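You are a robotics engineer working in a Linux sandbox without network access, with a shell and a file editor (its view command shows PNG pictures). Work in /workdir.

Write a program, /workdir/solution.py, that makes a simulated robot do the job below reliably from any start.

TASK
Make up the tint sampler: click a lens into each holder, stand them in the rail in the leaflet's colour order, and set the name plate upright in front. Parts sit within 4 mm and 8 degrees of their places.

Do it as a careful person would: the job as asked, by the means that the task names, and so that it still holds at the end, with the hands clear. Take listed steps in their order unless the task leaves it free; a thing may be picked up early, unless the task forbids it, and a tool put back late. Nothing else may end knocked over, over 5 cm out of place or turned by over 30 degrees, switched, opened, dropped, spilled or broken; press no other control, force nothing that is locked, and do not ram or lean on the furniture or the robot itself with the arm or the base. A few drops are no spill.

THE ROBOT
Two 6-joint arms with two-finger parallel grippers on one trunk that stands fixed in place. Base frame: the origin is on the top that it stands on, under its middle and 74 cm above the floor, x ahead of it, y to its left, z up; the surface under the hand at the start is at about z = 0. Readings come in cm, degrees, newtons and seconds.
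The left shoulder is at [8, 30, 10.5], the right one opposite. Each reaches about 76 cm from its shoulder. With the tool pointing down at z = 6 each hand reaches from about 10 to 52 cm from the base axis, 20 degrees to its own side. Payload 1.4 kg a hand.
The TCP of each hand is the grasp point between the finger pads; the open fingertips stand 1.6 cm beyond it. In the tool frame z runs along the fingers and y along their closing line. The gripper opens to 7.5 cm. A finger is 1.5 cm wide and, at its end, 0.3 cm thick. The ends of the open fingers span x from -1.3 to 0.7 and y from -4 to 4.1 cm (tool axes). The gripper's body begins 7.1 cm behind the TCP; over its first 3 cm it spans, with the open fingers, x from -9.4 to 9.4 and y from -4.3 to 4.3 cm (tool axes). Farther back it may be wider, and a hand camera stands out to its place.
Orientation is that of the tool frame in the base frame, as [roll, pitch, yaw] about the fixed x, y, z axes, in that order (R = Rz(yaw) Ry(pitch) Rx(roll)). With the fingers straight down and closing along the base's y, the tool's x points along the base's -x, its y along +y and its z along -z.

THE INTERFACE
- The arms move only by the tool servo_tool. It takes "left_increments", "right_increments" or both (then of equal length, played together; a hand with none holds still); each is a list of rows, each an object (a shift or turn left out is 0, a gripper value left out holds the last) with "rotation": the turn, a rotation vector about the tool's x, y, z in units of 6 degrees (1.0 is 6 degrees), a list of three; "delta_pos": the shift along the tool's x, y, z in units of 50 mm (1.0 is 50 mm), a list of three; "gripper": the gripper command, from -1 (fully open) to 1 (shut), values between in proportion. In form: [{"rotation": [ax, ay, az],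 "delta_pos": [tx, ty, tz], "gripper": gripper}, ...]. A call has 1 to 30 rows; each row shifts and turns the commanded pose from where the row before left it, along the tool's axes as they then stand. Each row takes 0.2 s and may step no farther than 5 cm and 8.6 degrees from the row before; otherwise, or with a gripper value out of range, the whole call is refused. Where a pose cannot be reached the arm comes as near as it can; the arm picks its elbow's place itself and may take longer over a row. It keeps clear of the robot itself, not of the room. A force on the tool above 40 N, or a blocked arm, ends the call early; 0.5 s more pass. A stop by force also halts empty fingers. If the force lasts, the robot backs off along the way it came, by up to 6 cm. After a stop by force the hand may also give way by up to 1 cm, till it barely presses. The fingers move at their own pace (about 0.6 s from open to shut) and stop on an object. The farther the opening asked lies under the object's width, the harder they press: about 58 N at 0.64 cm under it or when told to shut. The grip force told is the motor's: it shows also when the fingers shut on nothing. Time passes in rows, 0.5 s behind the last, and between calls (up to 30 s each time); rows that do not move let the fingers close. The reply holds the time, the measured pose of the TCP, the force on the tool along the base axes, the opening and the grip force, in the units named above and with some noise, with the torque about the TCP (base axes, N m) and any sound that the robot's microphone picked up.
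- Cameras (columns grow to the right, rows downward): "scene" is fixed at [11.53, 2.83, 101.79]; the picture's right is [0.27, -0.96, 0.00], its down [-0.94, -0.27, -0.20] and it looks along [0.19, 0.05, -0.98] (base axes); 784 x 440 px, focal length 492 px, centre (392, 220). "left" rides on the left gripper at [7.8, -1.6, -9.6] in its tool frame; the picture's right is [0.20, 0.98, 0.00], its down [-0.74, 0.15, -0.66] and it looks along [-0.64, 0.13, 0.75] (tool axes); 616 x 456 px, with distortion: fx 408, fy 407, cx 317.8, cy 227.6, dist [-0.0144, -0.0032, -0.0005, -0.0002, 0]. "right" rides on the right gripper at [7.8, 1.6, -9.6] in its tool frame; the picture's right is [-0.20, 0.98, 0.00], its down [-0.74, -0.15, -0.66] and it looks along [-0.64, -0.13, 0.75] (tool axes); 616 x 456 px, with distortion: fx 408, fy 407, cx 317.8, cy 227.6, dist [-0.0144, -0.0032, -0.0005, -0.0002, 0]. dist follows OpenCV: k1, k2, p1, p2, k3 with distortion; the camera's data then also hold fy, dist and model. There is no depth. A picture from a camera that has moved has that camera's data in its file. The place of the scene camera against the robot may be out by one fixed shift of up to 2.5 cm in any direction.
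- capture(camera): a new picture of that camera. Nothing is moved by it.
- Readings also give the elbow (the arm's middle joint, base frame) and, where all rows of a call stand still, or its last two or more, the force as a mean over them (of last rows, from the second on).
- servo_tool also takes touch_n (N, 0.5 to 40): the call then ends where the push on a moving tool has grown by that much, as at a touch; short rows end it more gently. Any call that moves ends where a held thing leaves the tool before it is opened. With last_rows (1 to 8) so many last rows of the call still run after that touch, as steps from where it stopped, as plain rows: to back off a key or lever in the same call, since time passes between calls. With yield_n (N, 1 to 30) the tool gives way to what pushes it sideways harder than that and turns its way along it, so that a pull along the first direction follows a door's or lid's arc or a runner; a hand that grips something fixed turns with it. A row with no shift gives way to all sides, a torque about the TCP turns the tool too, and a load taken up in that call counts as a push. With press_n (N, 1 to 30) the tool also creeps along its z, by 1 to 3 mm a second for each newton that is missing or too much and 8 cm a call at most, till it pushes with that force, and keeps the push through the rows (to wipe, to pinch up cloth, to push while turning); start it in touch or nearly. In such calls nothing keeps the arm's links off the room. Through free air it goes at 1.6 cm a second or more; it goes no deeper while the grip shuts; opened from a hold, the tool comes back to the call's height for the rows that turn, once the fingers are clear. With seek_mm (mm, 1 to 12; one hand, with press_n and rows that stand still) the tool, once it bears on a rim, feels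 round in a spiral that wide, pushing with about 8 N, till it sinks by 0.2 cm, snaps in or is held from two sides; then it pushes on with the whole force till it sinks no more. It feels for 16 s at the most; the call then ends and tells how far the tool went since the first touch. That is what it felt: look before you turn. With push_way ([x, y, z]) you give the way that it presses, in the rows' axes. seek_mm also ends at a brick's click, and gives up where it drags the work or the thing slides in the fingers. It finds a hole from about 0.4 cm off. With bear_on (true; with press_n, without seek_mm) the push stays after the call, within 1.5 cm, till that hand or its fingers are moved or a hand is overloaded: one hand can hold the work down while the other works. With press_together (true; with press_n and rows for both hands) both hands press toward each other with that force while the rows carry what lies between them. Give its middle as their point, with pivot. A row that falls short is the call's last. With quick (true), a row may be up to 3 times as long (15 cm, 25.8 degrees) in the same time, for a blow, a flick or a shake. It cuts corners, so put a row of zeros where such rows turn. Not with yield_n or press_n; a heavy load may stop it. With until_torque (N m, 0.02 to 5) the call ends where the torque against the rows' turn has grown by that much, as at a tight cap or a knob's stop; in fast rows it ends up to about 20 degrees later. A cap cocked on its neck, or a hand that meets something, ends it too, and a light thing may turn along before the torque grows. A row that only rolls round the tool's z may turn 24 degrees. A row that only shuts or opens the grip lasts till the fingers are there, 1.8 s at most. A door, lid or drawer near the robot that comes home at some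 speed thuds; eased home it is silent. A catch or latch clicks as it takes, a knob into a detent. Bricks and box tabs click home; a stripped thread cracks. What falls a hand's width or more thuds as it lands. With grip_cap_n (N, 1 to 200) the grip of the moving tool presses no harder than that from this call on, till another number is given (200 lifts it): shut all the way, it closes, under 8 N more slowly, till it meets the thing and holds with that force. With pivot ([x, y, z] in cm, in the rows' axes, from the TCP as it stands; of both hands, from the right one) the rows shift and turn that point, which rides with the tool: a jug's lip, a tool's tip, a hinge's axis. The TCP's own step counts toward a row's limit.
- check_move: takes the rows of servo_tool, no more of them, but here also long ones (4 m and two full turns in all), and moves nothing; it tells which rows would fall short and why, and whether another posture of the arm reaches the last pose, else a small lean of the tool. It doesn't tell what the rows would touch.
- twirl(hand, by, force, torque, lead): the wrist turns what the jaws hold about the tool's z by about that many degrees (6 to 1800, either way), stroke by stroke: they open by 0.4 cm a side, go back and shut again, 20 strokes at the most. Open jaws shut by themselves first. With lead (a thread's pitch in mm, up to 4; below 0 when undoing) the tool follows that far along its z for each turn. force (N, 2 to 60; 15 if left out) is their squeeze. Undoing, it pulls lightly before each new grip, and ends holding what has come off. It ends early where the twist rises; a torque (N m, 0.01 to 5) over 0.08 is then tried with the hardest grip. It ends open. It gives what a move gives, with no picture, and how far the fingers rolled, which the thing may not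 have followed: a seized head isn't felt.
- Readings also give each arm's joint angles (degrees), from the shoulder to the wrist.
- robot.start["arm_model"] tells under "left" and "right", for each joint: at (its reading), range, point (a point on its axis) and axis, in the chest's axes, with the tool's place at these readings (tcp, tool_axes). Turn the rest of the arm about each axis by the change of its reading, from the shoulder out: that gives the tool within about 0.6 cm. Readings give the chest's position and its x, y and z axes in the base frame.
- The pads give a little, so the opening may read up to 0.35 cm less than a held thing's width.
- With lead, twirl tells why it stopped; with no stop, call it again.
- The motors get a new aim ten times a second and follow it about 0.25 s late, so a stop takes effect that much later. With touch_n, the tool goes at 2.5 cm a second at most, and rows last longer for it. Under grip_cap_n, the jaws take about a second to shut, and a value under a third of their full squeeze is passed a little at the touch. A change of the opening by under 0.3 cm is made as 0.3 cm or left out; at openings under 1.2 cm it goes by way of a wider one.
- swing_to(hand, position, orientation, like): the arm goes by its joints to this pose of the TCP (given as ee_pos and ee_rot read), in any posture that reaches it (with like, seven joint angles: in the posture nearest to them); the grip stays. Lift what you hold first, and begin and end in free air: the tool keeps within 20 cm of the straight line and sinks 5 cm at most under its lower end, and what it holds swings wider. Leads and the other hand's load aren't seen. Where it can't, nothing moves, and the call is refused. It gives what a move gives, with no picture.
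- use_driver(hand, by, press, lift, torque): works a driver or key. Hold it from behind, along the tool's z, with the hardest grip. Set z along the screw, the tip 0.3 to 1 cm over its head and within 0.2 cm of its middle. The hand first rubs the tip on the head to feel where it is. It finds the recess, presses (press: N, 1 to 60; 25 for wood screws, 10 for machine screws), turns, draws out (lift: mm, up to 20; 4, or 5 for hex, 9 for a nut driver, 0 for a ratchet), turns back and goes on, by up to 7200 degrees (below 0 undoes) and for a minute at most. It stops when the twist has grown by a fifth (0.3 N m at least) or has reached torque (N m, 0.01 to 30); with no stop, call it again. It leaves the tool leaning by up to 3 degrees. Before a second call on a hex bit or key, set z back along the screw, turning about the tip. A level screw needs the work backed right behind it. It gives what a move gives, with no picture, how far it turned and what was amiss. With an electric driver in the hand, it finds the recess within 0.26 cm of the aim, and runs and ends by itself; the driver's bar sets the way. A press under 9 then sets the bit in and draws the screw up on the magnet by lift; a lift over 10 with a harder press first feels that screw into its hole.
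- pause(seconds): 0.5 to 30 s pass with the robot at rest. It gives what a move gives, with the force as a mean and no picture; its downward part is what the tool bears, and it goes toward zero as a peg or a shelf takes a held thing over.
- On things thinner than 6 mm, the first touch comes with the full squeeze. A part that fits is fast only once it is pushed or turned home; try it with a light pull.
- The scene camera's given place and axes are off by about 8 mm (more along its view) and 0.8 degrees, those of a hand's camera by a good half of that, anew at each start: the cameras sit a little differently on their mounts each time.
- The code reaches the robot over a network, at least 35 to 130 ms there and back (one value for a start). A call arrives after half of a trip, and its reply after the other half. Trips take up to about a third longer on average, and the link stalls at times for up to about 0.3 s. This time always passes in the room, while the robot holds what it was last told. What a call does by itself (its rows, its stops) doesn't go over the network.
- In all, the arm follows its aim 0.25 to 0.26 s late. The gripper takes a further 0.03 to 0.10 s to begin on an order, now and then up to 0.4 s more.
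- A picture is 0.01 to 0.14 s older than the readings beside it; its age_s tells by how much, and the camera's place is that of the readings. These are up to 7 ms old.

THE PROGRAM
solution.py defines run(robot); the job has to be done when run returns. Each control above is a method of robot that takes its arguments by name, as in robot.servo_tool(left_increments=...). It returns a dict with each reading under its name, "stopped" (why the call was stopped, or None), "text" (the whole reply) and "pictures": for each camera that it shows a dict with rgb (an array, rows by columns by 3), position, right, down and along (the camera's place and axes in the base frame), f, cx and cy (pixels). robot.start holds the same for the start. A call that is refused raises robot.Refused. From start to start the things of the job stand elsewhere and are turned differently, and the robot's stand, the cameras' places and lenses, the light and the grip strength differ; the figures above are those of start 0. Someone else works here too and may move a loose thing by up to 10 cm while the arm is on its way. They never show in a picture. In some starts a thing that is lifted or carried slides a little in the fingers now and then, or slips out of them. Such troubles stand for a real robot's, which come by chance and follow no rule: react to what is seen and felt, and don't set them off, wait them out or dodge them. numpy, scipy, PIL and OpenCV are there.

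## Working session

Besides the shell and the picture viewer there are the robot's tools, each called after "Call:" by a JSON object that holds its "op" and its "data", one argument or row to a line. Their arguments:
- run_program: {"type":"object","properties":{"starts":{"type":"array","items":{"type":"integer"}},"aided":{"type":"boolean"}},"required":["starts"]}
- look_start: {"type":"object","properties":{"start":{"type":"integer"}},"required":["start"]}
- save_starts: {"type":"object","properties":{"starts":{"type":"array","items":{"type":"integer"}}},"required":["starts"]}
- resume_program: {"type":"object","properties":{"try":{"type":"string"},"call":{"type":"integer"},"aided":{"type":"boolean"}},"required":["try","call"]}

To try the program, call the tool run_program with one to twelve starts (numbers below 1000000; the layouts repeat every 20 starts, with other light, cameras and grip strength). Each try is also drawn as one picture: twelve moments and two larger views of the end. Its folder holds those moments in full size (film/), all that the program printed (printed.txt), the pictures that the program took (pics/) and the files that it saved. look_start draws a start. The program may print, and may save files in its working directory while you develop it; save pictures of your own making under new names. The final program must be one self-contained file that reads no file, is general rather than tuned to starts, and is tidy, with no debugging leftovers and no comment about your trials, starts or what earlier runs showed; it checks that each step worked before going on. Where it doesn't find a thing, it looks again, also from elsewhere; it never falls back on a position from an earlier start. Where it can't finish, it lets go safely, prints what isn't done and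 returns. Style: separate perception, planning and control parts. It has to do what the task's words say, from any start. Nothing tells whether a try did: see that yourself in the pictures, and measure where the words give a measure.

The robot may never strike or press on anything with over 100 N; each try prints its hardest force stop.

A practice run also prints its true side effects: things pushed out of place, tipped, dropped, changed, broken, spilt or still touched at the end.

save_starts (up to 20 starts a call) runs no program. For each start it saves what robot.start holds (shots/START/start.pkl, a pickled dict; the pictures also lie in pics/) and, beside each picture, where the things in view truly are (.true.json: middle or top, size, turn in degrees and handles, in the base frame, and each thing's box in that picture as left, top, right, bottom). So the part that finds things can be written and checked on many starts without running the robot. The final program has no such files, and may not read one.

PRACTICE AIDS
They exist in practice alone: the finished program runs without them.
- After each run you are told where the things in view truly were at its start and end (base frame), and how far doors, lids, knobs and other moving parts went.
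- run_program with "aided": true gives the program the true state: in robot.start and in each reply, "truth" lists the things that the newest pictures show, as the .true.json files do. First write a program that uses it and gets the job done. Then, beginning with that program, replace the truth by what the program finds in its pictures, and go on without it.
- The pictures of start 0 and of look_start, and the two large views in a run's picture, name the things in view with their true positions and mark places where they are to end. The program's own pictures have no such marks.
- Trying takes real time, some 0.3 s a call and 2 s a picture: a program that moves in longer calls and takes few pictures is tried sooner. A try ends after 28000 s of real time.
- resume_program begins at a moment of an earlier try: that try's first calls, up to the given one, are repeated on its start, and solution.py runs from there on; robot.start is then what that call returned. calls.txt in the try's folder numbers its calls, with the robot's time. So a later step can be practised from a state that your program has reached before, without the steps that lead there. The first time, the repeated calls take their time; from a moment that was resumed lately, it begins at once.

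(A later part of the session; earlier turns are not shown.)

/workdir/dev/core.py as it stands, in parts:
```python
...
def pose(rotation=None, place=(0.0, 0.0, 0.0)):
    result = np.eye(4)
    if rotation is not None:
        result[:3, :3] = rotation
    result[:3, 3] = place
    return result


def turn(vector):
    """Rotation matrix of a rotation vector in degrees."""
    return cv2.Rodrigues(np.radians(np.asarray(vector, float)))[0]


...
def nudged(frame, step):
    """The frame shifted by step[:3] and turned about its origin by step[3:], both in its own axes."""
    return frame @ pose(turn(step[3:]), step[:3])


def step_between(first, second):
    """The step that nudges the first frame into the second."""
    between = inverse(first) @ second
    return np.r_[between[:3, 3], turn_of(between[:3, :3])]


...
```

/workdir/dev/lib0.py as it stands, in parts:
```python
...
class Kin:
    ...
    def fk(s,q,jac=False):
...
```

```bash
cd /workdir && cat dev/p3_view.py dev/lib0.py dev/dbg.py dev/d1.py dev/k1.py
```

```text
# ======================================================================================
# Perception: fitting shapes to pictures
# ======================================================================================

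EDGE_NOISE_PX = 1.0
EDGE_SPACING_PX = 4.0
LEAST_EDGE_STRENGTH = 3.0


def stated_camera_pose(picture):
    axes = np.array([picture['right'], picture['down'], picture['along']]).T
    return pose(Rotation.from_matrix(axes).as_matrix(), picture['position'])


class View:
    """One picture of a hand camera."""

    def __init__(self, picture):
        self.rgb = np.asarray(picture['rgb'])
        self.height, self.width = self.rgb.shape[:2]
        self.focal = np.array([picture['f'], picture.get('fy', picture['f'])], float)
        self.centre = np.array([picture['cx'], picture['cy']], float)
        self.distortion = np.array(picture.get('dist', np.zeros(5)), float)
        self.smooth = cv2.GaussianBlur(self.rgb.astype(np.float32), (0, 0), 0.6)
        self.paleness = np.log(self.smooth.min(2) + 15.0)
        self.blocked = np.zeros((self.height, self.width), np.uint8)

    def project(self, points):
        """Pixels of points given in the camera's frame; far outside the picture for points beside it."""
        depth = points[..., 2]
        x, y = (points[..., i] / np.maximum(depth, 1e-3) for i in (0, 1))
        square = np.minimum(x * x + y * y, 2.0)
        k1, k2, p1, p2, k3 = self.distortion
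        scale = 1 + square * (k1 + square * (k2 + square * k3))
        xc, yc = np.clip(x, -1.5, 1.5), np.clip(y, -1.5, 1.5)
        bent = np.stack([x * scale + 2 * p1 * xc * yc + p2 * (square + 2 * xc * xc),
                         y * scale + 2 * p2 * xc * yc + p1 * (square + 2 * yc * yc)], -1)
        return np.where(depth[..., None] > 0.5, np.clip(bent, -20, 20), -20.0) * self.focal + self.centre

    def shows(self, pixels, margin=3):
        column, row = np.round(pixels[..., 0]).astype(int), np.round(pixels[..., 1]).astype(int)
        inside = (column >= margin) & (row >= margin) & (column < self.width - margin) & (row < self.height - margin)
        return inside & (self.blocked[np.where(inside, row, 0), np.where(inside, column, 0)] == 0)

    def block(self, points, margin=4):
        """Hide the convex hull of points in the camera's frame."""
        hull = cv2.convexHull(np.round(self.project(points)).astype(np.int32))
        cv2.fillConvexPoly(self.blocked, hull, 1)
        cv2.polylines(self.blocked, [hull], True, 1, 2 * margin)

    @staticmethod
    def sample(image, pixels):
        grid = np.asarray(pixels, np.float32).reshape(len(pixels), -1, 2)
        values = cv2.remap(image, grid[..., 0], grid[..., 1], cv2.INTER_LINEAR, borderMode=cv2.BORDER_REPLICATE)
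        return values.reshape(np.shape(pixels)[:-1] + image.shape[2:])

    def pixels_and_normals(self, points, ways):
        pixels = self.project(points)
        along = unit(self.project(points + 0.01 * ways) - pixels)
        return pixels, np.c_[-along[:, 1], along[:, 0]]

    def find_edges(self, pixels, normals, contrast, reach):
        """How far along each normal the likeliest edge lies, and its strength."""
        steps = np.arange(-reach - 1, reach + 1.01, 0.5)
        line = pixels[:, None] + steps[None, :, None] * normals[:, None]
        sideways = np.c_[normals[:, 1], -normals[:, 0]][:, None]
        profile = np.mean([self.sample(self.smooth, line + side * sideways) for side in (-1.2, 0, 1.2)], axis=0)
        slope = np.sqrt(((profile[:, 2:] - profile[:, :-2]) ** 2).mean(2))
        palest = profile.min(2)
        slope[(palest[:, 2:] - palest[:, :-2]) * contrast[:, None] < 0] = 0
        middle = slope[:, 1:-1]
        is_peak = (middle >= slope[:, 2:]) & (middle >= slope[:, :-2])
        nearness = np.exp(-0.5 * (steps[2:-2] / (0.7 * reach)) ** 2)
        merit = is_peak * np.minimum(middle, 16 + 0.2 * middle) * nearness
        best, each = merit.argmax(1), np.arange(len(pixels))
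        before, peak, after = slope[each, best], slope[each, best + 1], slope[each, best + 2]
        offset = steps[best + 2] + 0.25 * (before - after) / np.minimum(before - 2 * peak + after, -1e-6)
        found = merit.max(1) > 0
        return np.where(found, offset, 0.0), np.where(found, peak, 0.0)


class Body:
    """A shape at a pose.  Its slack tells how far it may be off along and about its own axes."""

    def __init__(self, shape, frame, slack=(0, 0, 0, 0, 0, 0)):
        self.shape = shape
        self.frame = frame
        self.slack = np.array(slack, float)
        self.seen = 0
        self.support = 0.0


def visible_edges(view, camera, body, bodies):
    """The edge points of a body, in its own frame, that the camera should see."""
    to_body = inverse(body.frame) @ camera
    points, ways, contrast = body.shape.edges(to_body[:3, 3])
    pixels = view.project(carry(inverse(to_body), points))
    travelled = np.cumsum(np.minimum(np.linalg.norm(np.diff(pixels, axis=0, prepend=-99), axis=1), EDGE_SPACING_PX))
    seen = view.shows(pixels) & (np.diff(travelled // EDGE_SPACING_PX, prepend=-1) > 0)
    points, ways, contrast = points[seen], ways[seen], contrast[seen]
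    seen = np.ones(len(points), bool)
    for other in bodies:
        if other is not body and len(points):
            to_other = inverse(other.frame)
            eye, there = carry(to_other, camera[:3, 3]), carry(to_other @ body.frame, points)
            for solid in other.shape.solids:
                seen &= ~solid.hides(eye, there, 0.08)
    return points[seen], ways[seen], contrast[seen]


def coarse_shift(view, camera, bodies, reach, hiders=(), rolls=(0.0,)):
    """The turn of the camera, up to reach pixels, that lays the bodies' outlines best on the picture."""
    lines = []
    for body in bodies:
        points, ways, contrast = visible_edges(view, camera, body, list(bodies) + list(hiders))
        to_camera = inverse(camera) @ body.frame
        lines.append((carry(to_camera, points[contrast != 0]), ways[contrast != 0] @ to_camera[:3, :3].T))
    points, ways = joined(lines)
    if len(points) < 8:
        return np.zeros(6)
    step = max(1.5, reach / 14)
    paleness = cv2.GaussianBlur(view.paleness, (0, 0), 0.7 * step)
    grid = np.arange(-reach, reach + 0.1, step) / view.focal[0]
    turns = np.array(list(itertools.product(grid, grid, np.radians(rolls))))
    normals = view.pixels_and_normals(points, ways)[1]
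    pixels = view.project(np.einsum('pi,kij->kpj', points, Rotation.from_rotvec(turns).as_matrix()))
    rise = view.sample(paleness, pixels + 1.2 * step * normals) - view.sample(paleness, pixels - 1.2 * step * normals)
    merit = (np.clip(rise, -0.2, 0.45) * view.shows(pixels)).sum(1)
    merit *= 1 - 0.15 * (turns[:, :2] ** 2).sum(1) / grid[-1] ** 2
    return np.r_[0, 0, 0, np.degrees(turns[merit.argmax()])]


def fit_bodies(view, camera, certainty, bodies, reaches=(8, 5, 3, 2), hiders=(), start=None):
    """Move the camera and the bodies that have slack until the bodies' edges lie on the picture's.

    certainty is the information matrix of the camera's pose, or None for a camera that is known.
    Returns the camera's pose and the information that the picture gave about it.
    """
    loose = [np.flatnonzero(body.slack) for body in bodies]
    columns = np.cumsum([6] + [len(axes) for axes in loose])
    prior = np.diag(np.concatenate([np.zeros(6)] + [b.slack[axes] ** -2.0 for b, axes in zip(bodies, loose)]))
    prior[:6, :6] = 1e9 * np.eye(6) if certainty is None else certainty
    expected_camera, expected = camera, [body.frame for body in bodies]
    camera = camera if start is None else start
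    gained = np.zeros_like(prior)
    for reach in reaches:
        matches = [match_edges(view, camera, body, list(bodies) + list(hiders), reach) for body in bodies]
        for _ in range(4):
            gained, pull = np.zeros_like(prior), np.zeros(len(prior))
            for i, (body, (points, targets, normals)) in enumerate(zip(bodies, matches)):
                misfit, by_camera, by_body = edge_misfit(view, camera, body, points, targets, normals)
                weight = 1 / (1 + (misfit / (0.3 * reach)) ** 2) ** 2 / EDGE_NOISE_PX ** 2
                where = np.r_[0:6, columns[i]:columns[i + 1]]
                slope = np.c_[by_camera, by_body[:, loose[i]]]
                gained[np.ix_(where, where)] += slope.T @ (weight[:, None] * slope)
                pull[where] += slope.T @ (weight * misfit)
                body.support = np.sum(np.abs(misfit) < 1.0) / max(body.seen, 1)
            drift = np.concatenate([step_between(expected_camera, camera)] + [
                step_between(frame, body.frame)[axes] for frame, body, axes in zip(expected, bodies, loose)])
            change = -np.linalg.solve(gained + prior, pull + prior @ drift)
            camera = nudged(camera, change[:6])
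            for i, body in enumerate(bodies):
                step = np.zeros(6)
                step[loose[i]] = change[columns[i]:columns[i + 1]]
                body.frame = nudged(body.frame, step)
    rest = (gained + prior)[6:, 6:]
    return camera, gained[:6, :6] - gained[:6, 6:] @ np.linalg.solve(rest, gained[6:, :6])


def match_edges(view, camera, body, bodies, reach):
    points, ways, contrast = visible_edges(view, camera, body, bodies)
    body.seen = len(points)
    if not len(points):
        return points, np.zeros((0, 2)), np.zeros((0, 2))
    to_camera = inverse(camera) @ body.frame
    pixels, normals = view.pixels_and_normals(carry(to_camera, points), ways @ to_camera[:3, :3].T)
    offset, strength = view.find_edges(pixels, normals, contrast, reach)
    targets = pixels + offset[:, None] * normals
    found = (strength > LEAST_EDGE_STRENGTH) & view.shows(targets)
    return points[found], targets[found], normals[found]


def edge_misfit(view, camera, body, points, targets, normals):
    """Distances in pixels from the edges found, and their slopes by a nudge of the camera and of the body."""
    to_camera = inverse(camera) @ body.frame
    seen = carry(to_camera, points)
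    misfit = ((view.project(seen) - targets) * normals).sum(1)
    scaled = normals * view.focal / seen[:, 2:]
    slope = np.c_[scaled, -(scaled * seen[:, :2]).sum(1) / seen[:, 2]]
    own_slope = slope @ to_camera[:3, :3]
    by_camera = -np.c_[slope, np.radians(np.cross(seen, slope))]
    return misfit, by_camera, np.c_[own_slope, np.radians(np.cross(points, own_slope))]


def block_fingers(view, mount, gap):
    fingers, to_camera = FingersShape(gap), inverse(mount)
    for side in (1, -1):
        view.block(carry(to_camera, fingers.corners(side)[:5]))
        upper = np.r_[FINGER_OUTLINE[[0, 4, 5]], [[0.6, 0.0, -1.42]], FINGER_ROOT]
        view.block(carry(to_camera, fingers.corners(side, upper)))
    view.block(carry(to_camera, box_corners((-3.0, 1.5), (-4.3, 4.3), (-8.0, -7.0))))


def fit_mount(pictures, mount):
    """The camera's true pose on the tool, from pictures of the fingers at known openings."""
    certainty = np.diag(np.array([0.4, 0.4, 0.7, 0.4, 0.4, 0.4]) ** -2.0)
    for i, (picture, gap) in enumerate(pictures):
        view, fingers = View(picture), Body(FingersShape(gap), np.eye(4))
        start = None
        if i == 0:
            tilt = np.radians(coarse_shift(view, mount, [fingers], 45)[3:])
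            start = nudged(mount, np.r_[np.cross(tilt, carry(inverse(mount), np.zeros(3))), 0, 0, 0])
        reaches = (14, 10, 7, 4, 2) if i == 0 else (5, 3, 2)
        mount, gained = fit_bodies(view, mount, certainty, [fingers], reaches, start=start)
        certainty = certainty + gained
    return mount
import numpy as np, pickle, time
from scipy.spatial.transform import Rotation as Rot
def R_of(rpy): return Rot.from_euler('xyz',rpy,degrees=True).as_matrix()
def rpy_of(R): return [float(v) for v in Rot.from_matrix(R).as_euler('xyz',degrees=True)]
DOWN=np.diag([-1.,1,-1])
def tool(yaw=0,pitch=0,roll=0):
    # pitch>0 tips the fingers forward (+x)
    return Rot.from_euler('z',yaw,degrees=True).as_matrix()@Rot.from_euler('y',-pitch,degrees=True).as_matrix()@Rot.from_euler('x',roll,degrees=True).as_matrix()@DOWN
def brief(r,h):
    return ' '.join(f"{k}={r[h+'_'+k]}" for k in ['ee_pos','ee_rot','force','finger_gap','grasp_force','joint angles'])+f" t={r['clock']} stopped={r['stopped']}"
class Kin:
    def __init__(s,start,h):
        m=start['arm_model'][h]
        idx=[0,1,3,4,5,6]
        s.at=np.array(m['at'])[idx]; s.rng=np.array(m['range'])[idx]
        s.pt=np.array(m['point'])[idx]+np.array(start['chest position']); s.ax=np.array(m['axis'])[idx]
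        s.ax/=np.linalg.norm(s.ax,axis=1)[:,None]
        s.tcp=np.array(m['tcp'])+np.array(start['chest position']); s.R0=Rot.from_matrix(np.array(m['tool_axes']).T).as_matrix()
    def fk(s,q,jac=False):
        R=np.eye(3); t=np.zeros(3); A=[];P=[]
        for i in range(6):
            a=R@s.ax[i]; p=R@s.pt[i]+t; A.append(a); P.append(p)
            Ri=Rot.from_rotvec(a*np.radians(q[i]-s.at[i])).as_matrix()
            R=Ri@R; t=Ri@(t-p)+p
        x=R@s.tcp+t
        if jac:
            A=np.array(A);P=np.array(P)
            return x,R@s.R0,np.vstack([np.cross(A,x-P).T,A.T]),P
        return x,R@s.R0
    def ik(s,p,R,q0=None):
        q=np.array(s.at if q0 is None else q0,float)
        for it in range(60):
            x,Rc,J,_=s.fk(q,True)
            e=np.r_[p-x,20*Rot.from_matrix(R@Rc.T).as_rotvec()]
            if np.abs(e).max()<1e-3: break
            J[3:]*=20
            dq=np.degrees(np.linalg.solve(J.T@J+0.5*np.eye(6),J.T@e))
            q+=dq*min(1,25/np.abs(dq).max())
        m=np.minimum(q-s.rng[:,0],s.rng[:,1]-q)
        return q,(m.min() if np.abs(e).max()<0.05 else -99)
def rows_between(p0,R0,p1,R1,step=2.0,turn=6.0,grip=None):
    rv=Rot.from_matrix(R0.T@R1).as_rotvec()
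    n=int(max(1,np.ceil(np.linalg.norm(p1-p0)/step),np.ceil(np.degrees(np.linalg.norm(rv))/turn)))
    rows=[];R=R0
    for i in range(n):
        row={'delta_pos':[float(v) for v in R.T@(p1-p0)/n/5],'rotation':[float(v) for v in np.degrees(rv)/n/6]}
        if grip is not None: row['gripper']=grip
        rows.append(row); R=R@Rot.from_rotvec(rv/n).as_matrix()
    return rows
class Arm0:
    def __init__(s,robot,h):
        s.robot=robot;s.h=h;s.k=Kin(robot.start,h);s.r=robot.start
        s.p=np.array(s.r[h+'_ee_pos']);s.R=R_of(s.r[h+'_ee_rot'])
    def go(s,p,R,hold=2,step=2.0,**kw):
        p=np.array(p,float)
        q,m=s.k.ik(p,R)
        if m<2: print('unreachable',p,q,m); return False
        rows=rows_between(s.p,s.R,p,R,step)+[{}]*hold
        for i in range(0,len(rows),30):
            s.r=s.robot.servo_tool(**{s.h+'_increments':rows[i:i+30]},**kw)
        s.p,s.R=p,R
        e=np.array(s.r[s.h+'_ee_pos'])-p; er=Rot.from_matrix(R_of(s.r[s.h+'_ee_rot'])@R.T).as_rotvec(degrees=True)
        print(s.h,p,'err',e.round(2),er.round(1),'q',s.r[s.h+'_joint angles'],'F',s.r[s.h+'_force'],s.r['stopped'],s.r['clock'])
        return True
import cv2,numpy as np
def overlay(S,view,camera,bodies,hiders=(),scale=1.5,mask=True):
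    im=view.rgb[:,:,::-1].copy()
    if mask: 
        c,_=cv2.findContours(view.blocked,cv2.RETR_EXTERNAL,cv2.CHAIN_APPROX_NONE); cv2.drawContours(im,c,-1,(255,128,0),1)
    im=cv2.resize(im,None,fx=scale,fy=scale,interpolation=cv2.INTER_CUBIC)
    for b in bodies:
        pts,ways,con=S.visible_edges(view,camera,b,list(bodies)+list(hiders))
        if not len(pts): continue
        T=S.inverse(camera)@b.frame
        uv,n=view.pixels_and_normals(S.carry(T,pts),ways@T[:3,:3].T)
        d,w=view.find_edges(uv,n,con,2)
        for u,ok in zip(uv,(abs(d)<1)&(w>3)): cv2.circle(im,tuple(np.round(((u+0.5)*scale-0.5)*8).astype(int)),8,(0,255,0) if ok else (0,0,255),-1,cv2.LINE_8,3)
    return np.ascontiguousarray(im[::-1,::-1])
import core as S
from core import *
import pickle,re,dbg,sys
from mont import mont
np.set_printoptions(precision=2,suppress=True,linewidth=200)
def tool_pose(r,h): return pose(Rotation.from_euler('xyz',r[h+'_ee_rot'],degrees=True).as_matrix(),r[h+'_ee_pos'])
HY=[25.1,17,8.3,0,-8.3,-17,-25.1]; HA=[3,-4,2,0,-3,4,-2]
def world(cx,c,off=2.715):
    B=[Body(StandShape(),flat_pose(cx+7.5,c,0))]
    hs=HolderShape(False); ls=LensShape()
    for y,a in zip(HY,HA): B.append(Body(hs,flat_pose(cx-7.3,c+y,BOARD_TOP,a)@flat_pose(off,0,0)))
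    for x,y in [(10,34.5),(10,27),(2.5,27),(2.5,34.5),(10,-27),(2.5,-27),(2.5,-34.5)]: B.append(Body(ls,flat_pose(cx+x,c+y,2.3)))
    return B
if __name__=='__main__':
  out=[];ims=[]
  for s,cx in ((13,36),(15,31)):
    st,log=pickle.load(open(f'../runs/006_start{s}/log.pkl','rb'))
    for h in ('right','left'):
        L=[r for r in log if r['hand']==h]
        M0=inverse(tool_pose(st,h))@stated_camera_pose(st['pictures'][h])
        M=fit_mount([(L[-1]['pictures'][h],7.5),(L[-2]['pictures'][h],0),(L[3]['pictures'][h],7.5)],M0)
        print(s,h,'mount',step_between(M0,M))
        for i,r in enumerate(L[:-5]):
            v=View(r['pictures'][h]); block_fingers(v,M,7.5)
            T=stated_camera_pose(r['pictures'][h])@inverse(M0); C=T@M; B=world(cx,-3)
            C1=nudged(C,coarse_shift(v,C,B,60,rolls=(-4,-2,0,2,4)))
            C2,info=fit_bodies(v,C,np.diag(np.array([1,1,1,4,4,4.])**-2),B,(14,12,9,6,4,3,2),start=C1)
            sup=sum(b.seen*b.support for b in B)/sum(b.seen for b in B)
            out.append(dict(s=s,h=h,i=i,cx=cx,T=T,M=M,C=C2,info=info,pic=r['pictures'][h],sup=sup,cmd=r['cmd']))
            if i in(2,9,36) and s==15: ims.append(dbg.overlay(S,v,C2,B,scale=1.0))
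        print([round(float(o['sup']),2) for o in out[-37:]])
  pickle.dump(out,open('d1.pkl','wb')); mont(ims,'z.png',3,flip=False)
from core import *
import pickle,re
from lib0 import Kin
np.set_printoptions(precision=2,suppress=True,linewidth=200)
D=pickle.load(open('d1.pkl','rb'))
for s in (13,15):
    st=pickle.load(open(f'../shots/{s}/start.pkl','rb'))
    for h in ('right','left'):
        k=Kin(st,h); Q=[eval(re.search(r' q (\[.*?\])',l).group(1)) for l in open(f'../runs/006_start{s}/printed.txt') if l.startswith(h)]
        rows=[]
        for d in [d for d in D if d['s']==s and d['h']==h]:
            T=d['T']; q0=np.array(Q[d['i']])[[0,1,3,4,5,6]]
            qr,_=k.ik(T[:3,3],T[:3,:3],q0); Tt=d['C']@inverse(d['M']); qt,_=k.ik(Tt[:3,3],Tt[:3,:3],q0); qc,_=k.ik(*d['cmd'],q0)
            d.update(qr=qr,qt=qt,qc=qc,q0=q0,Tt=Tt)
            if s==15 and h=='left' or (s==13 and h=='right' and d['i']>=22): print(d['i'],round(d['sup'],2),qr.round(0),'true-read',qt-qr,'cmd-read',qc-qr,'tcp',Tt[:3,3]-T[:3,3])
        E=[d for d in D if d['s']==s and d['h']==h and d['sup']>0.7]
        print(s,h,'mean',np.mean([d['qt']-d['qr'] for d in E],0),'std',np.std([d['qt']-d['qr'] for d in E],0),'ik-vs-reading',np.std([d['q0']-d['qr'] for d in E],0),np.mean([d['q0']-d['qr'] for d in E],0))
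pickle.dump(D,open('d1q.pkl','wb'))
```

View /workdir/start0/pics/000_scene.png

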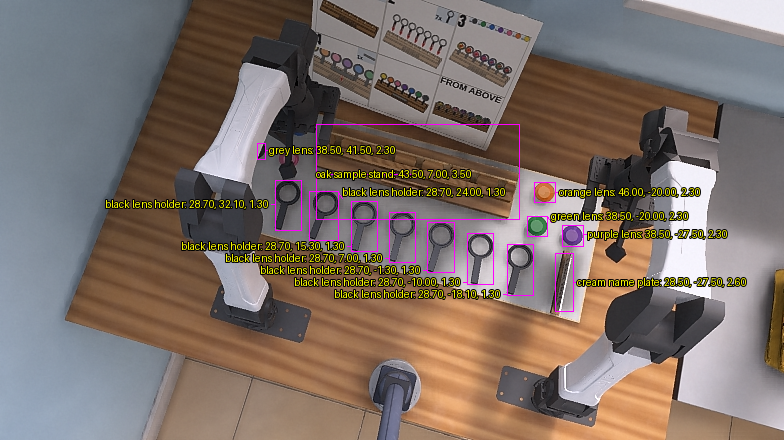

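```bash
cd /workdir && ls runs/*/pics | head -80; cat shots/0/pics/000_scene.true.json | head -c 5000; python3 -c "
import pickle
s=pickle.load(open('shots/0/start.pkl','rb'))
print(s.keys()); print(s['arm_model']); print(s['text'])
"
```

```text
runs/002_start1/pics:
000_left.json
000_left.png
000_right.json
000_right.png
000_scene.json
000_scene.png

runs/003_start0/pics:
000_left.json
000_left.png
000_right.json
000_right.png
000_scene.json
000_scene.png
013_scene.json
013_scene.png

runs/004_start0/pics:
000_left.json
000_left.png
000_right.json
000_right.png
000_scene.json
000_scene.png
026_right.json
026_right.png
028_right.json
028_right.png
031_right.json
031_right.png
033_right.json
033_right.png
035_right.json
035_right.png
038_right.json
038_right.png
040_right.json
040_right.png
042_right.json
042_right.png
045_right.json
045_right.png
047_left.json
047_left.png
049_left.json
049_left.png
052_left.json
052_left.png
054_left.json
054_left.png
056_left.json
056_left.png
057_scene.json
057_scene.png

runs/005_start9/pics:
000_left.json
000_left.png
000_right.json
000_right.png
000_scene.json
000_scene.png
002_right.json
002_right.png
005_right.json
005_right.png
007_right.json
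007_right.png
009_right.json
009_right.png
012_right.json
012_right.png
014_right.json
014_right.png
016_right.json
016_right.png
019_right.json
019_right.png
021_right.json
{"time_s": 0.0, "things": [{"name": "black lens holder", "centre": [28.7, 32.1, 1.3], "size": [5.3, 10.6, 0.8], "yaw": -87.0, "tilt": 0, "foot_top_z": [0.9, 1.7], "box": [275, 180, 301, 230]}, {"name": "black lens holder", "centre": [28.7, 24.0, 1.3], "size": [5.3, 10.6, 0.8], "yaw": -94.0, "tilt": 0, "foot_top_z": [0.9, 1.7], "box": [309, 191, 338, 240]}, {"name": "black lens holder", "centre": [28.7, 15.3, 1.3], "size": [5.3, 10.6, 0.8], "yaw": -88.0, "tilt": 0, "foot_top_z": [0.9, 1.7], "box": [351, 201, 377, 251]}, {"name": "black lens holder", "centre": [28.7, 7.0, 1.3], "size": [5.3, 10.6, 0.8], "yaw": -90.0, "tilt": 0, "foot_top_z": [0.9, 1.7], "box": [389, 212, 415, 262]}, {"name": "black lens holder", "centre": [28.7, -1.3, 1.3], "size": [5.3, 10.6, 0.8], "yaw": -93.0, "tilt": 0, "foot_top_z": [0.9, 1.7], "box": [427, 222, 454, 272]}, {"name": "black lens holder", "centre": [28.7, -10.0, 1.3], "size": [5.3, 10.6, 0.8], "yaw": -86.0, "tilt": 0, "foot_top_z": [0.9, 1.7], "box": [467, 233, 493, 284]}, {"name": "black lens holder", "centre": [28.7, -18.1, 1.3], "size": [5.3, 10.6, 0.8], "yaw": -92.0, "tilt": 0, "foot_top_z": [0.9, 1.7], "box": [507, 244, 533, 295]}, {"name": "cream name plate", "centre": [28.5, -27.5, 2.6], "size": [12.0, 0.3, 3.4], "yaw": 0.0, "tilt": 0, "foot_top_z": [0.9, 4.3], "box": [555, 253, 573, 311]}, {"name": "yellow lens", "centre": [46.0, 41.5, 2.3], "size": [4.2, 4.2, 0.4], "yaw": -90.0, "tilt": 0, "foot_top_z": [2.1, 2.5]}, {"name": "orange lens", "centre": [46.0, -20.0, 2.3], "size": [4.2, 4.2, 0.4], "yaw": -90.0, "tilt": 0, "foot_top_z": [2.1, 2.5], "box": [534,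 182, 555, 202]}, {"name": "pink lens", "centre": [38.5, 34.0, 2.3], "size": [4.2, 4.2, 0.4], "yaw": -90.0, "tilt": 0, "foot_top_z": [2.1, 2.5]}, {"name": "purple lens", "centre": [38.5, -27.5, 2.3], "size": [4.2, 4.2, 0.4], "yaw": -90.0, "tilt": 0, "foot_top_z": [2.1, 2.5], "box": [562, 225, 583, 246]}, {"name": "blue lens", "centre": [46.0, 34.0, 2.3], "size": [4.2, 4.2, 0.4], "yaw": -90.0, "tilt": 0, "foot_top_z": [2.1, 2.5]}, {"name": "green lens", "centre": [38.5, -20.0, 2.3], "size": [4.2, 4.2, 0.4], "yaw": -90.0, "tilt": 0, "foot_top_z": [2.1, 2.5], "box": [527, 216, 547, 236]}, {"name": "grey lens", "centre": [38.5, 41.5, 2.3], "size": [4.2, 4.2, 0.4], "yaw": -90.0, "tilt": 0, "foot_top_z": [2.1, 2.5], "box": [257, 143, 265, 159]}, {"name": "oak sample stand", "centre": [43.5, 7.0, 3.5], "size": [42.0, 10.0, 5.3], "yaw": -90.0, "tilt": 0, "foot_top_z": [0.9, 6.2], "box": [316, 124, 519, 219]}]}dict_keys(['stopped', 'text', 'clock', 'left_ee_pos', 'left_ee_rot', 'left_force', 'left_moment', 'left_finger_gap', 'left_grasp_force', 'left_joint angles', 'left_elbow', 'right_ee_pos', 'right_ee_rot', 'right_force', 'right_moment', 'right_finger_gap', 'right_grasp_force', 'right_joint angles', 'right_elbow', 'chest position', 'chest axes', 'pictures', 'arm_model'])
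{'left': {'at': [0.54, 24.73, 0.0, 76.43, 79.14, 89.23, 0.73], 'range': [[-148.0, 173.0], [-88.0, 118.0], [0.0, 0.0], [2.0, 175.0], [-88.0, 88.0], [2.0, 178.0], [-118.0, 118.0]], 'point': [[6.0, 30.0, -4.09], [8.0, 29.98, 0.0], [8.0, 29.98, 0.0], [19.04, 29.87, 23.98], [44.24, 29.64, 25.13], [48.15, 29.6, 17.71], [44.18, 29.59, 14.2]], 'axis': [[0.0, 0.0, -1.0], [0.0094, 1.0, 0.0], [0.0, 0.0, 0.0], [0.0094, 1.0, 0.0], [0.0094, 1.0, 0.0], [0.9999, -0.0094, -0.0051], [0.0053, 0.0134, 0.9999]], 'slides': [False, False, False, False, False, False, False], 'tcp': [39.71, 29.4, 1.12], 'tool_axes': [[-1.0, -0.0034, 0.0053], [-0.0034, 0.9999, -0.0134], [-0.0053, -0.0134, -0.9999]]}, 'right': {'at': [0.6, 25.41, 0.0, 73.6, 81.57, 89.38, 0.88], 'range': [[-148.0, 173.0], [-88.0, 118.0], [0.0, 0.0], [2.0, 175.0], [-88.0, 88.0], [2.0, 178.0], [-118.0, 118.0]], 'point': [[6.0, -30.0, -4.09], [8.0, -29.98, 0.0], [8.0, -29.98, 0.0], [19.33, -29.86, 23.85], [44.46, -29.59, 25.94], [48.34, -29.55, 18.5], [44.35, -29.56, 15.01]], 'axis': [[0.0, 0.0, 1.0], [-0.0105, 0.9999, 0.0], [0.0, 0.0, 0.0], [-0.0105, 0.9999, 0.0], [-0.0105, 0.9999, 0.0], [-0.9999, -0.0105, 0.0101], [-0.0102, 0.0107, -0.9999]], 'slides': [False, False, False, False, False, False, False], 'tcp': [39.82, -29.4, 1.96], 'tool_axes': [[-0.9999, 0.0048, 0.0103], [0.0049, 0.9999, 0.0106], [-0.0102, 0.0107, -0.9999]]}}
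clock: 0.0
left_ee_pos: [39.71, 29.4, 11.63]
left_ee_rot: [-179.2, -0.3, -179.8]
left_force: [-0.1, 0.3, 0.0]
left_moment: [-0.02, -0.02, 0.02]
left_finger_gap: 7.49
left_grasp_force: 0.0
left_joint angles: [0.5, 24.7, 0.0, 76.4, 79.1, 89.2, 0.7]
left_elbow: [19.02, 29.9, 34.51]
right_ee_pos: [39.82, -29.4, 12.46]
right_ee_rot: [179.4, -0.6, 179.7]
right_force: [0.2, 0.6, -0.4]
right_moment: [0.03, 0.0, 0.0]
right_finger_gap: 7.49
right_grasp_force: 0.0
right_joint angles: [0.6, 25.4, 0.0, 73.6, 81.6, 89.4, 0.9]
right_elbow: [19.28, -29.89, 34.4]
chest position: [-0.0, -0.02, 10.49]
chest axes: [[1.0, 0.0, 0.0], [0.0, 1.0, 0.0], [0.0, 0.0, 1.0]]
```

```bash
cd /workdir && cat dev/mont.py dev/zoom.py; ls runs/005_start9/pics/*.png runs/004_start0/pics/*.png | tr '\n' ' '; python3 dev/mont.py dev/m1.png 4 0.7 runs/005_start9/pics/0[0-9][0-9]_right.png
```

```text
import sys,cv2,numpy as np,os
def mont(files,out,cols=3,flip=True,scale=1.0):
    ims=[]
    for f in files:
        im=cv2.imread(f) if isinstance(f,str) else f
        if flip and im.shape[1]==616: im=im[::-1,::-1]
        im=cv2.resize(np.ascontiguousarray(im),None,fx=scale,fy=scale,interpolation=cv2.INTER_AREA if scale<1 else cv2.INTER_CUBIC)
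        if isinstance(f,str): cv2.putText(im,os.path.basename(f)[:-4],(4,16),0,0.5,(0,255,255),1)
        ims.append(im)
    H=max(i.shape[0] for i in ims);W=max(i.shape[1] for i in ims)
    rows=(len(ims)+cols-1)//cols
    M=np.zeros((H*rows,W*cols,3),np.uint8)
    for k,im in enumerate(ims): M[k//cols*H:k//cols*H+im.shape[0],k%cols*W:k%cols*W+im.shape[1]]=im
    cv2.imwrite(out,M)
if __name__=='__main__':
    mont(sys.argv[4:],sys.argv[1],int(sys.argv[2]),scale=float(sys.argv[3]))
import sys,cv2,numpy as np
def zoom(im,x0,y0,x1,y1,s,grid=20,gain=True):
    # im upright (rotated by 180), coordinates in upright pixels
    c=im[y0:y1,x0:x1].astype(np.float32)
    if gain:
        lo,hi=np.percentile(c,0.5),np.percentile(c,99.5); c=(c-lo)/(hi-lo)*255
    c=cv2.resize(np.clip(c,0,255).astype(np.uint8),None,fx=s,fy=s,interpolation=cv2.INTER_CUBIC)
    if grid:
      for x in range((x0//grid+1)*grid,x1,grid):
        X=int((x-x0+0.5)*s); cv2.line(c,(X,0),(X,8),(0,255,0),1); cv2.putText(c,str(x),(X-12,20),0,0.4,(255,0,0),1)
        for y in range((y0//grid+1)*grid,y1,grid):
            cv2.circle(c,(X,int((y-y0+0.5)*s)),1,(255,0,0),-1)
      for y in range((y0//grid+1)*grid,y1,grid):
        Y=int((y-y0+0.5)*s); cv2.line(c,(0,Y),(8,Y),(0,255,0),1); cv2.putText(c,str(y),(10,Y+4),0,0.4,(255,0,0),1)
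    return c
if __name__=='__main__':
    a=sys.argv[2:]; out=[]
    while a:
        im=cv2.imread(a[0])[::-1,::-1]; out.append(zoom(im,*map(int,a[1:6]))); a=a[6:]
    H=max(o.shape[0] for o in out)
    cv2.imwrite(sys.argv[1],np.hstack([np.pad(o,((0,H-o.shape[0]),(0,4),(0,0))) for o in out]))
runs/004_start0/pics/000_left.png runs/004_start0/pics/000_right.png runs/004_start0/pics/000_scene.png runs/004_start0/pics/026_right.png runs/004_start0/pics/028_right.png runs/004_start0/pics/031_right.png runs/004_start0/pics/033_right.png runs/004_start0/pics/035_right.png runs/004_start0/pics/038_right.png runs/004_start0/pics/040_right.png runs/004_start0/pics/042_right.png runs/004_start0/pics/045_right.png runs/004_start0/pics/047_left.png runs/004_start0/pics/049_left.png runs/004_start0/pics/052_left.png runs/004_start0/pics/054_left.png runs/004_start0/pics/056_left.png runs/004_start0/pics/057_scene.png runs/005_start9/pics/000_left.png runs/005_start9/pics/000_right.png runs/005_start9/pics/000_scene.png runs/005_start9/pics/002_right.png runs/005_start9/pics/005_right.png runs/005_start9/pics/007_right.png runs/005_start9/pics/009_right.png runs/005_start9/pics/012_right.png runs/005_start9/pics/014_right.png runs/005_start9/pics/016_right.png runs/005_start9/pics/019_right.png runs/005_start9/pics/021_right.png runs/005_start9/pics/023_right.png runs/005_start9/pics/026_right.png runs/005_start9/pics/028_right.png runs/005_start9/pics/030_right.png runs/005_start9/pics/033_right.png runs/005_start9/pics/035_right.png runs/005_start9/pics/037_right.png runs/005_start9/pics/040_right.png runs/005_start9/pics/042_left.png runs/005_start9/pics/044_left.png runs/005_start9/pics/047_left.png runs/005_start9/pics/049_left.png runs/005_start9/pics/051_left.png runs/005_start9/pics/053_left.png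 runs/005_start9/pics/056_left.png runs/005_start9/pics/057_scene.png 
```

View /workdir/dev/m1.png

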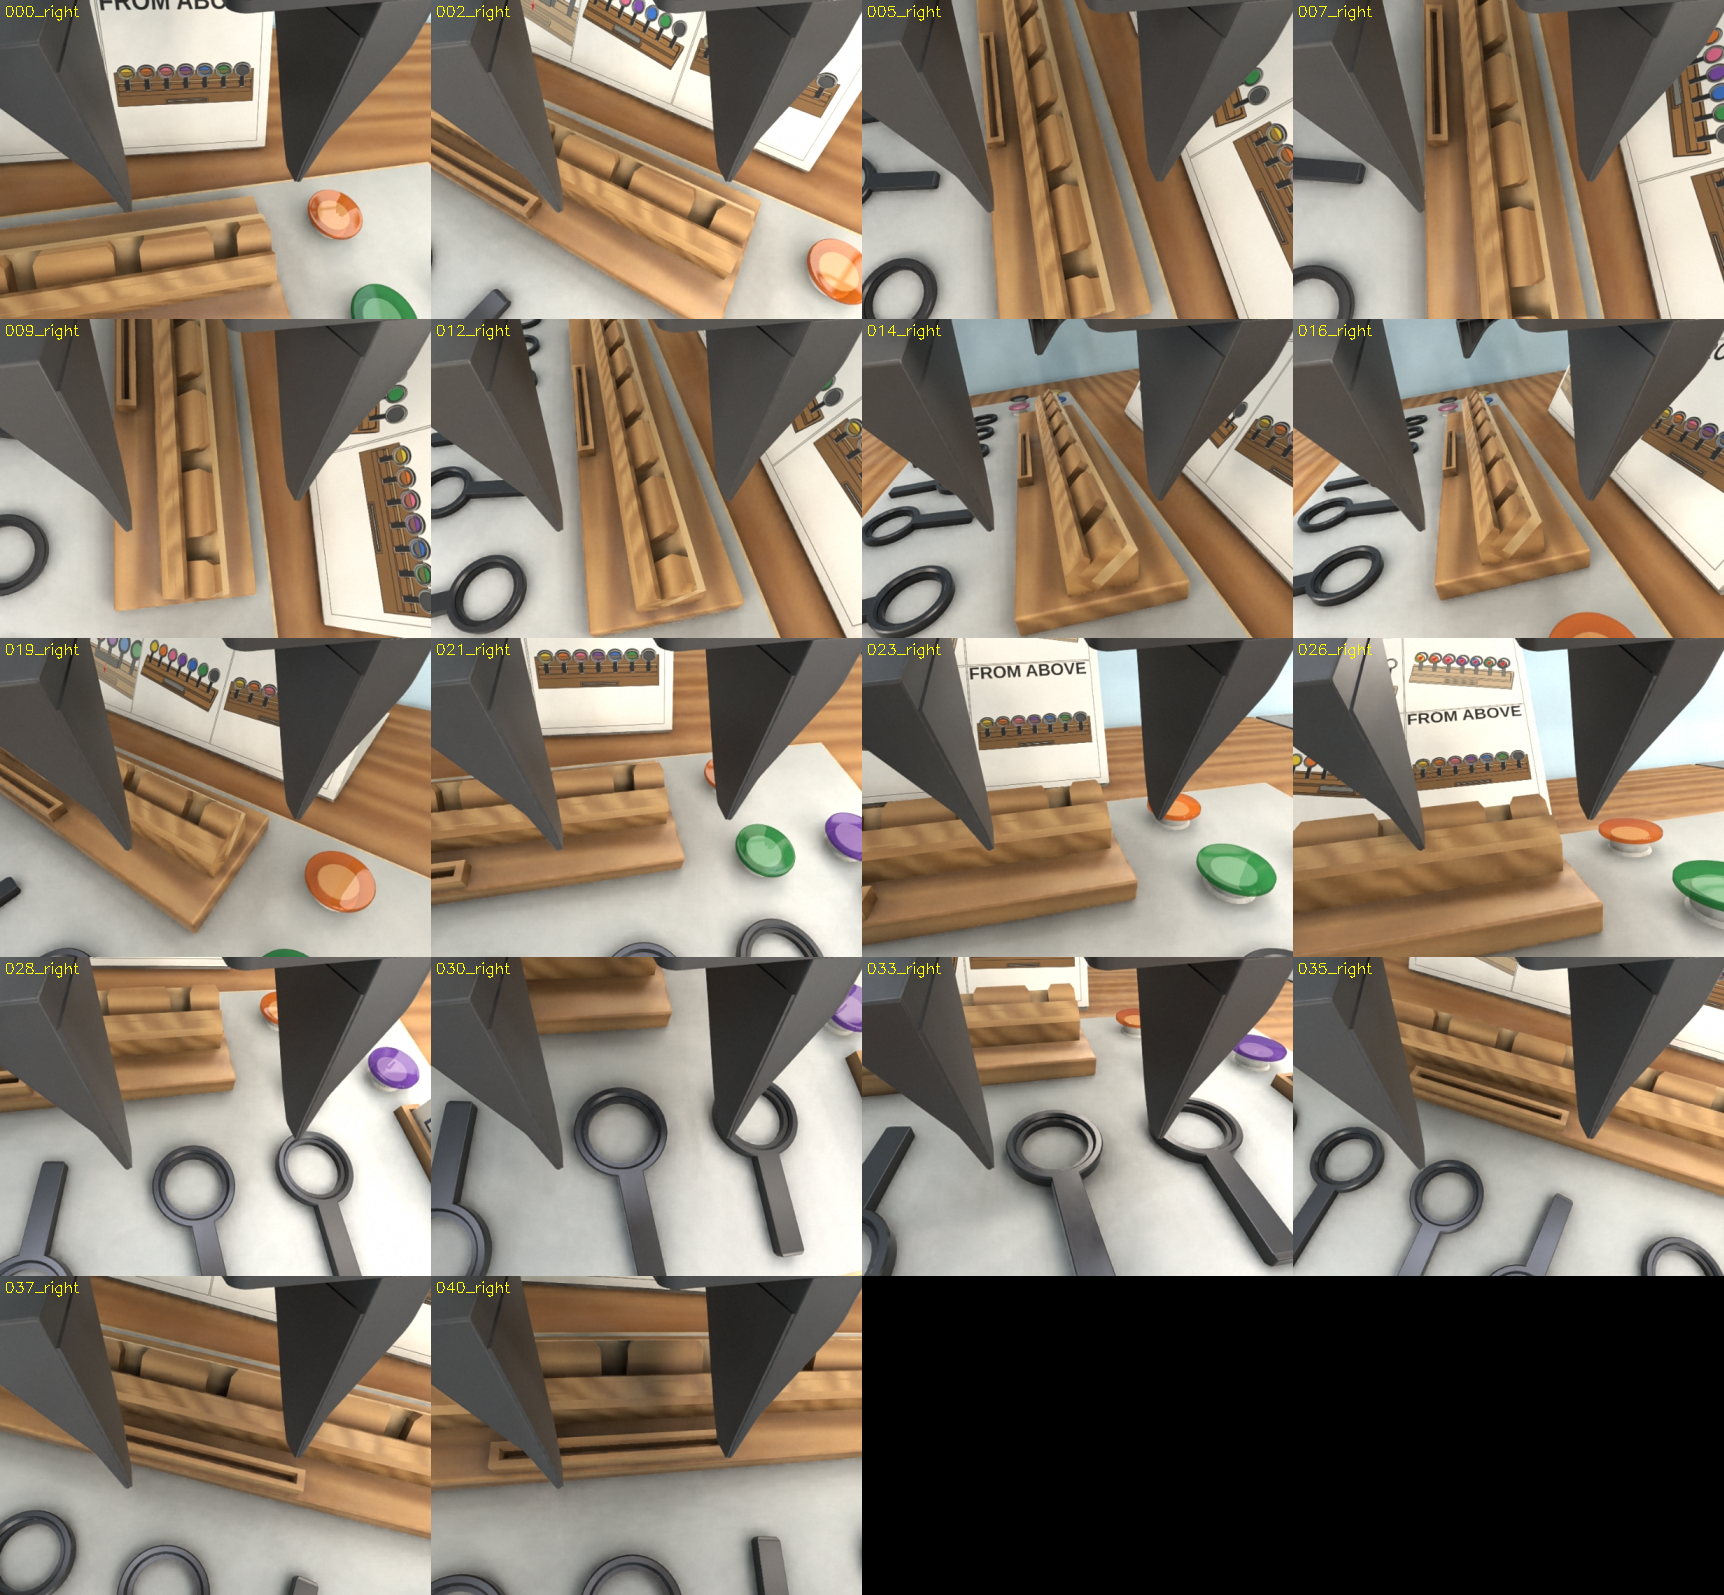

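```bash
cd /workdir/dev && export OMP_NUM_THREADS=1 OPENBLAS_NUM_THREADS=1 && cat > k2.py <<'EOF'
from core import *
import pickle
from lib0 import Kin
np.set_printoptions(precision=2,suppress=True,linewidth=200)
D=pickle.load(open('d1q.pkl','rb'))
for d in D: d.pop('pic')
pickle.dump(D,open('d1s.pkl','wb'))
EOF
python3 k2.py; cat > k3.py <<'EOF'
from core import *
import pickle
from lib0 import Kin
np.set_printoptions(precision=2,suppress=True,linewidth=200)
D=pickle.load(open('d1s.pkl','rb'))
def torques(k,q):
    x,R,J,P=k.fk(q,True); A=J[3:].T
    # point masses: mid upper arm, mid forearm, wrist, hand
    ms=[(1,(P[1]+P[2])/2,1.2),(2,(P[2]+P[3])/2,1.0),(3,P[4],0.5),(5,x-9*R[:,2]+1.0*R[:,0],0.9)]
    t=np.zeros(6)
    for j,c,m in ms:
        for i in range(j+1): t[i]+=A[i]@np.cross(c-P[i],[0,0,-9.81*m])/100
    return t
for s in (13,15):
    st=pickle.load(open(f'../shots/{s}/start.pkl','rb'))
    for h in ('right','left'):
        k=Kin(st,h); E=[d for d in D if d['s']==s and d['h']==h]
        for d in E: d['tau']=torques(k,d['qr']); d['dir']=np.sign(d['qc']-d['qr'])
        E=[d for d in E if d['sup']>0.7]
        def build(p,d,use):
            q=d['qr']+p[:6]
            if 's' in use: q=q+p[12:18]*d['tau']
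            if 'b' in use: q=q+p[18:24]*d['dir']
            if 'g' in use: q=q+p[24:30]*(d['qr']-k.at)/57.3
            if 'h' in use: q=q+p[36:42]*np.tanh(d['tau']/0.1)
            x,R=k.fk(q); T=pose(R,x)
            if 't' in use: T=nudged(T,p[6:12])
            if 'B' in use: T=pose(turn(p[33:36]),p[30:33])@T
            return T
        for use in ('','t','tb','tbs','tbsg','tbsB','tbsgB','tbsgBh'):
            def res(p):
                r=[step_between(build(p,d,use),d['Tt'])*[10,10,10,5,5,5] for d in E]
                return np.r_[np.ravel(r),p*0.3]
            o=least_squares(res,np.zeros(42),loss='soft_l1')
            r=o.fun[:-42].reshape(-1,6)/[10,10,10,5,5,5]
            print(s,h,use.ljust(6),'rms',np.sqrt((r**2).mean(0)).round(3))
            if use in('tbsg','tbs','tbsgB'): print('    off',o.x[:6],'tool',o.x[6:12],'sag',o.x[12:18],'\n    bl',o.x[18:24],'gain',o.x[24:30],'base',o.x[30:36])
EOF
time python3 k3.py
```

```text
13 right        rms [0.17 0.26 0.19 0.19 0.3  0.12]
13 right t      rms [0.13 0.23 0.18 0.16 0.26 0.12]
13 right tb     rms [0.12 0.19 0.17 0.14 0.21 0.09]
13 right tbs    rms [0.1  0.19 0.09 0.15 0.17 0.09]
    off [ 0.72  1.34 -4.82  1.6   2.49 -0.5 ] tool [-0.21 -0.03  0.16  0.5   0.11 -0.49] sag [ 0.   -0.04  0.84 -0.28  0.69 -0.18] 
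    bl [-0.23 -0.02 -0.01 -0.08 -0.05 -0.12] gain [0. 0. 0. 0. 0. 0.] base [0. 0. 0. 0. 0. 0.]
13 right tbsg   rms [0.07 0.12 0.08 0.13 0.16 0.21]
    off [ 1.    0.68 -3.77  1.37  2.35 -0.5 ] tool [ 0.02 -0.09 -0.05  0.65  0.56 -0.5 ] sag [-0.    0.07  0.61  0.58  1.46 -0.2 ] 
    bl [-0.18 -0.02 -0.01 -0.08 -0.08 -0.14] gain [-0.87 -0.64  0.43  1.63  0.6  -0.19] base [0. 0. 0. 0. 0. 0.]
13 right tbsB   rms [0.03 0.03 0.03 0.03 0.11 0.05]
13 right tbsgB  rms [0.03 0.03 0.03 0.04 0.09 0.05]
    off [ 0.13 -0.78  1.57  1.98  2.35 -0.45] tool [ 0.15  0.01  0.06  0.4   0.26 -0.45] sag [ 0.    0.1  -0.19  1.19  0.82  0.21] 
    bl [-0.17 -0.03 -0.   -0.05 -0.11 -0.05] gain [ 0.1  -0.24  0.12  0.67 -0.09 -0.01] base [ 0.95  0.18 -0.33  0.02 -0.72  0.63]
13 right tbsgBh rms [0.03 0.03 0.03 0.04 0.09 0.05]
13 left        rms [0.19 0.34 0.23 0.25 0.3  0.15]
13 left t      rms [0.16 0.29 0.22 0.24 0.3  0.14]
13 left tb     rms [0.14 0.24 0.2  0.24 0.32 0.12]
13 left tbs    rms [0.11 0.26 0.12 0.25 0.26 0.12]
    off [-1.01  1.33 -6.04  2.6   0.02 -1.9 ] tool [-0.2  -0.17  0.26 -0.63  0.34  1.92] sag [-0.   -0.    0.93 -0.24  0.77  0.91] 
    bl [-0.2  -0.02  0.01 -0.03 -0.03 -0.07] gain [0. 0. 0. 0. 0. 0.] base [0. 0. 0. 0. 0. 0.]
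13 left tbsg   rms [0.08 0.13 0.11 0.22 0.27 0.33]
    off [-0.23  1.26 -5.27  3.03 -0.12 -1.89] tool [-0.56 -0.05  0.07 -0.77 -0.43  1.89] sag [ 0.    0.01  0.88  0.25 -0.46  0.8 ] 
    bl [-0.11 -0.03  0.01 -0.03 -0.02 -0.06] gain [-1.19 -0.39 -0.15  1.   -1.64  0.51] base [0. 0. 0. 0. 0. 0.]
13 left tbsB   rms [0.03 0.04 0.04 0.06 0.1  0.09]
13 left tbsgB  rms [0.03 0.04 0.04 0.06 0.1  0.07]
    off [-0.39 -0.9   0.22  3.3  -0.07 -1.48] tool [-0.21  0.17 -0.09 -0.5   0.04  1.46] sag [ 0.    0.18 -0.06  0.4  -0.12  0.37] 
    bl [-0.14 -0.05  0.02 -0.02 -0.08 -0.04] gain [-0.04 -0.81 -0.15 -0.22 -0.91  0.  ] base [ 1.22 -0.42 -0.73 -0.28 -1.09 -0.25]
13 left tbsgBh rms [0.03 0.04 0.04 0.06 0.09 0.07]
15 right        rms [0.09 0.1  0.06 0.22 0.28 0.16]
15 right t      rms [0.08 0.09 0.06 0.19 0.28 0.15]
15 right tb     rms [0.07 0.04 0.06 0.19 0.25 0.09]
15 right tbs    rms [0.04 0.03 0.05 0.17 0.13 0.09]
    off [ 0.18 -0.9   0.29 -0.23  0.31  0.21] tool [0.06 0.01 0.1  0.3  0.21 0.21] sag [ 0.    0.11 -0.    0.74  0.99  0.72] 
    bl [-0.16 -0.04 -0.02 -0.05 -0.02 -0.04] gain [0. 0. 0. 0. 0. 0.] base [0. 0. 0. 0. 0. 0.]
15 right tbsg   rms [0.04 0.03 0.04 0.17 0.13 0.09]
    off [ 0.16 -1.69  1.38 -0.57  0.29  0.21] tool [ 0.01  0.01 -0.09  0.34  0.18  0.21] sag [ 0.    0.2  -0.12  0.82  0.87  0.66] 
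    bl [-0.17 -0.04 -0.01 -0.06 -0.02 -0.04] gain [ 0.04 -0.97 -0.2   0.27 -0.03  0.02] base [0. 0. 0. 0. 0. 0.]
15 right tbsB   rms [0.04 0.02 0.02 0.08 0.1  0.04]
15 right tbsgB  rms [0.03 0.02 0.02 0.08 0.1  0.03]
    off [-0.04 -0.61  1.48 -0.25  0.02  0.17] tool [ 0.   -0.01 -0.02  0.24  0.18  0.17] sag [-0.    0.11 -0.16  0.81  0.6  -0.11] 
    bl [-0.17 -0.03 -0.02 -0.07 -0.03 -0.05] gain [ 0.15 -0.32 -0.11  0.11 -0.41  0.03] base [ 0.24  0.01 -0.22 -0.05 -0.82  0.08]
15 right tbsgBh rms [0.03 0.02 0.02 0.08 0.09 0.04]
15 left        rms [0.14 0.11 0.18 0.26 0.25 0.22]
15 left t      rms [0.11 0.12 0.14 0.24 0.24 0.21]
15 left tb     rms [0.11 0.13 0.15 0.24 0.21 0.17]
15 left tbs    rms [0.07 0.13 0.06 0.22 0.16 0.15]
    off [-0.16 -2.21  3.01 -2.1  -0.79  1.55] tool [ 0.01 -0.12 -0.22 -0.33 -0.19 -1.53] sag [-0.    0.17 -0.21  0.71 -0.13  1.32] 
    bl [-0.1  -0.05 -0.   -0.04 -0.1   0.01] gain [0. 0. 0. 0. 0. 0.] base [0. 0. 0. 0. 0. 0.]
15 left tbsg   rms [0.05 0.07 0.06 0.23 0.17 0.17]
    off [-0.65 -3.89  3.97 -2.1  -0.84  1.51] tool [-0.05 -0.13 -0.22 -0.38 -0.16 -1.49] sag [-0.    0.36 -0.36  0.84 -0.05  0.66] 
    bl [-0.15 -0.05 -0.01 -0.05 -0.1  -0.02] gain [ 0.81 -1.56 -0.17  0.22  0.42  0.22] base [0. 0. 0. 0. 0. 0.]
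15 left tbsB   rms [0.03 0.03 0.02 0.05 0.09 0.06]
15 left tbsgB  rms [0.03 0.03 0.02 0.05 0.08 0.06]
    off [-0.03  0.25  0.06 -1.57 -1.28  1.54] tool [-0.12 -0.14 -0.01 -0.3   0.06 -1.52] sag [-0.    0.07  0.06  0.19 -0.15  0.13] 
    bl [-0.16 -0.02 -0.01 -0.04 -0.12 -0.04] gain [-0.07 -0.09  0.06 -0.2  -0.44  0.02] base [-0.21  0.39 -0.24 -0.15 -1.29  0.18]
15 left tbsgBh rms [0.03 0.03 0.02 0.05 0.08 0.06]
real	1m42.579s
user	1m42.516s
sys	0m0.040s
```

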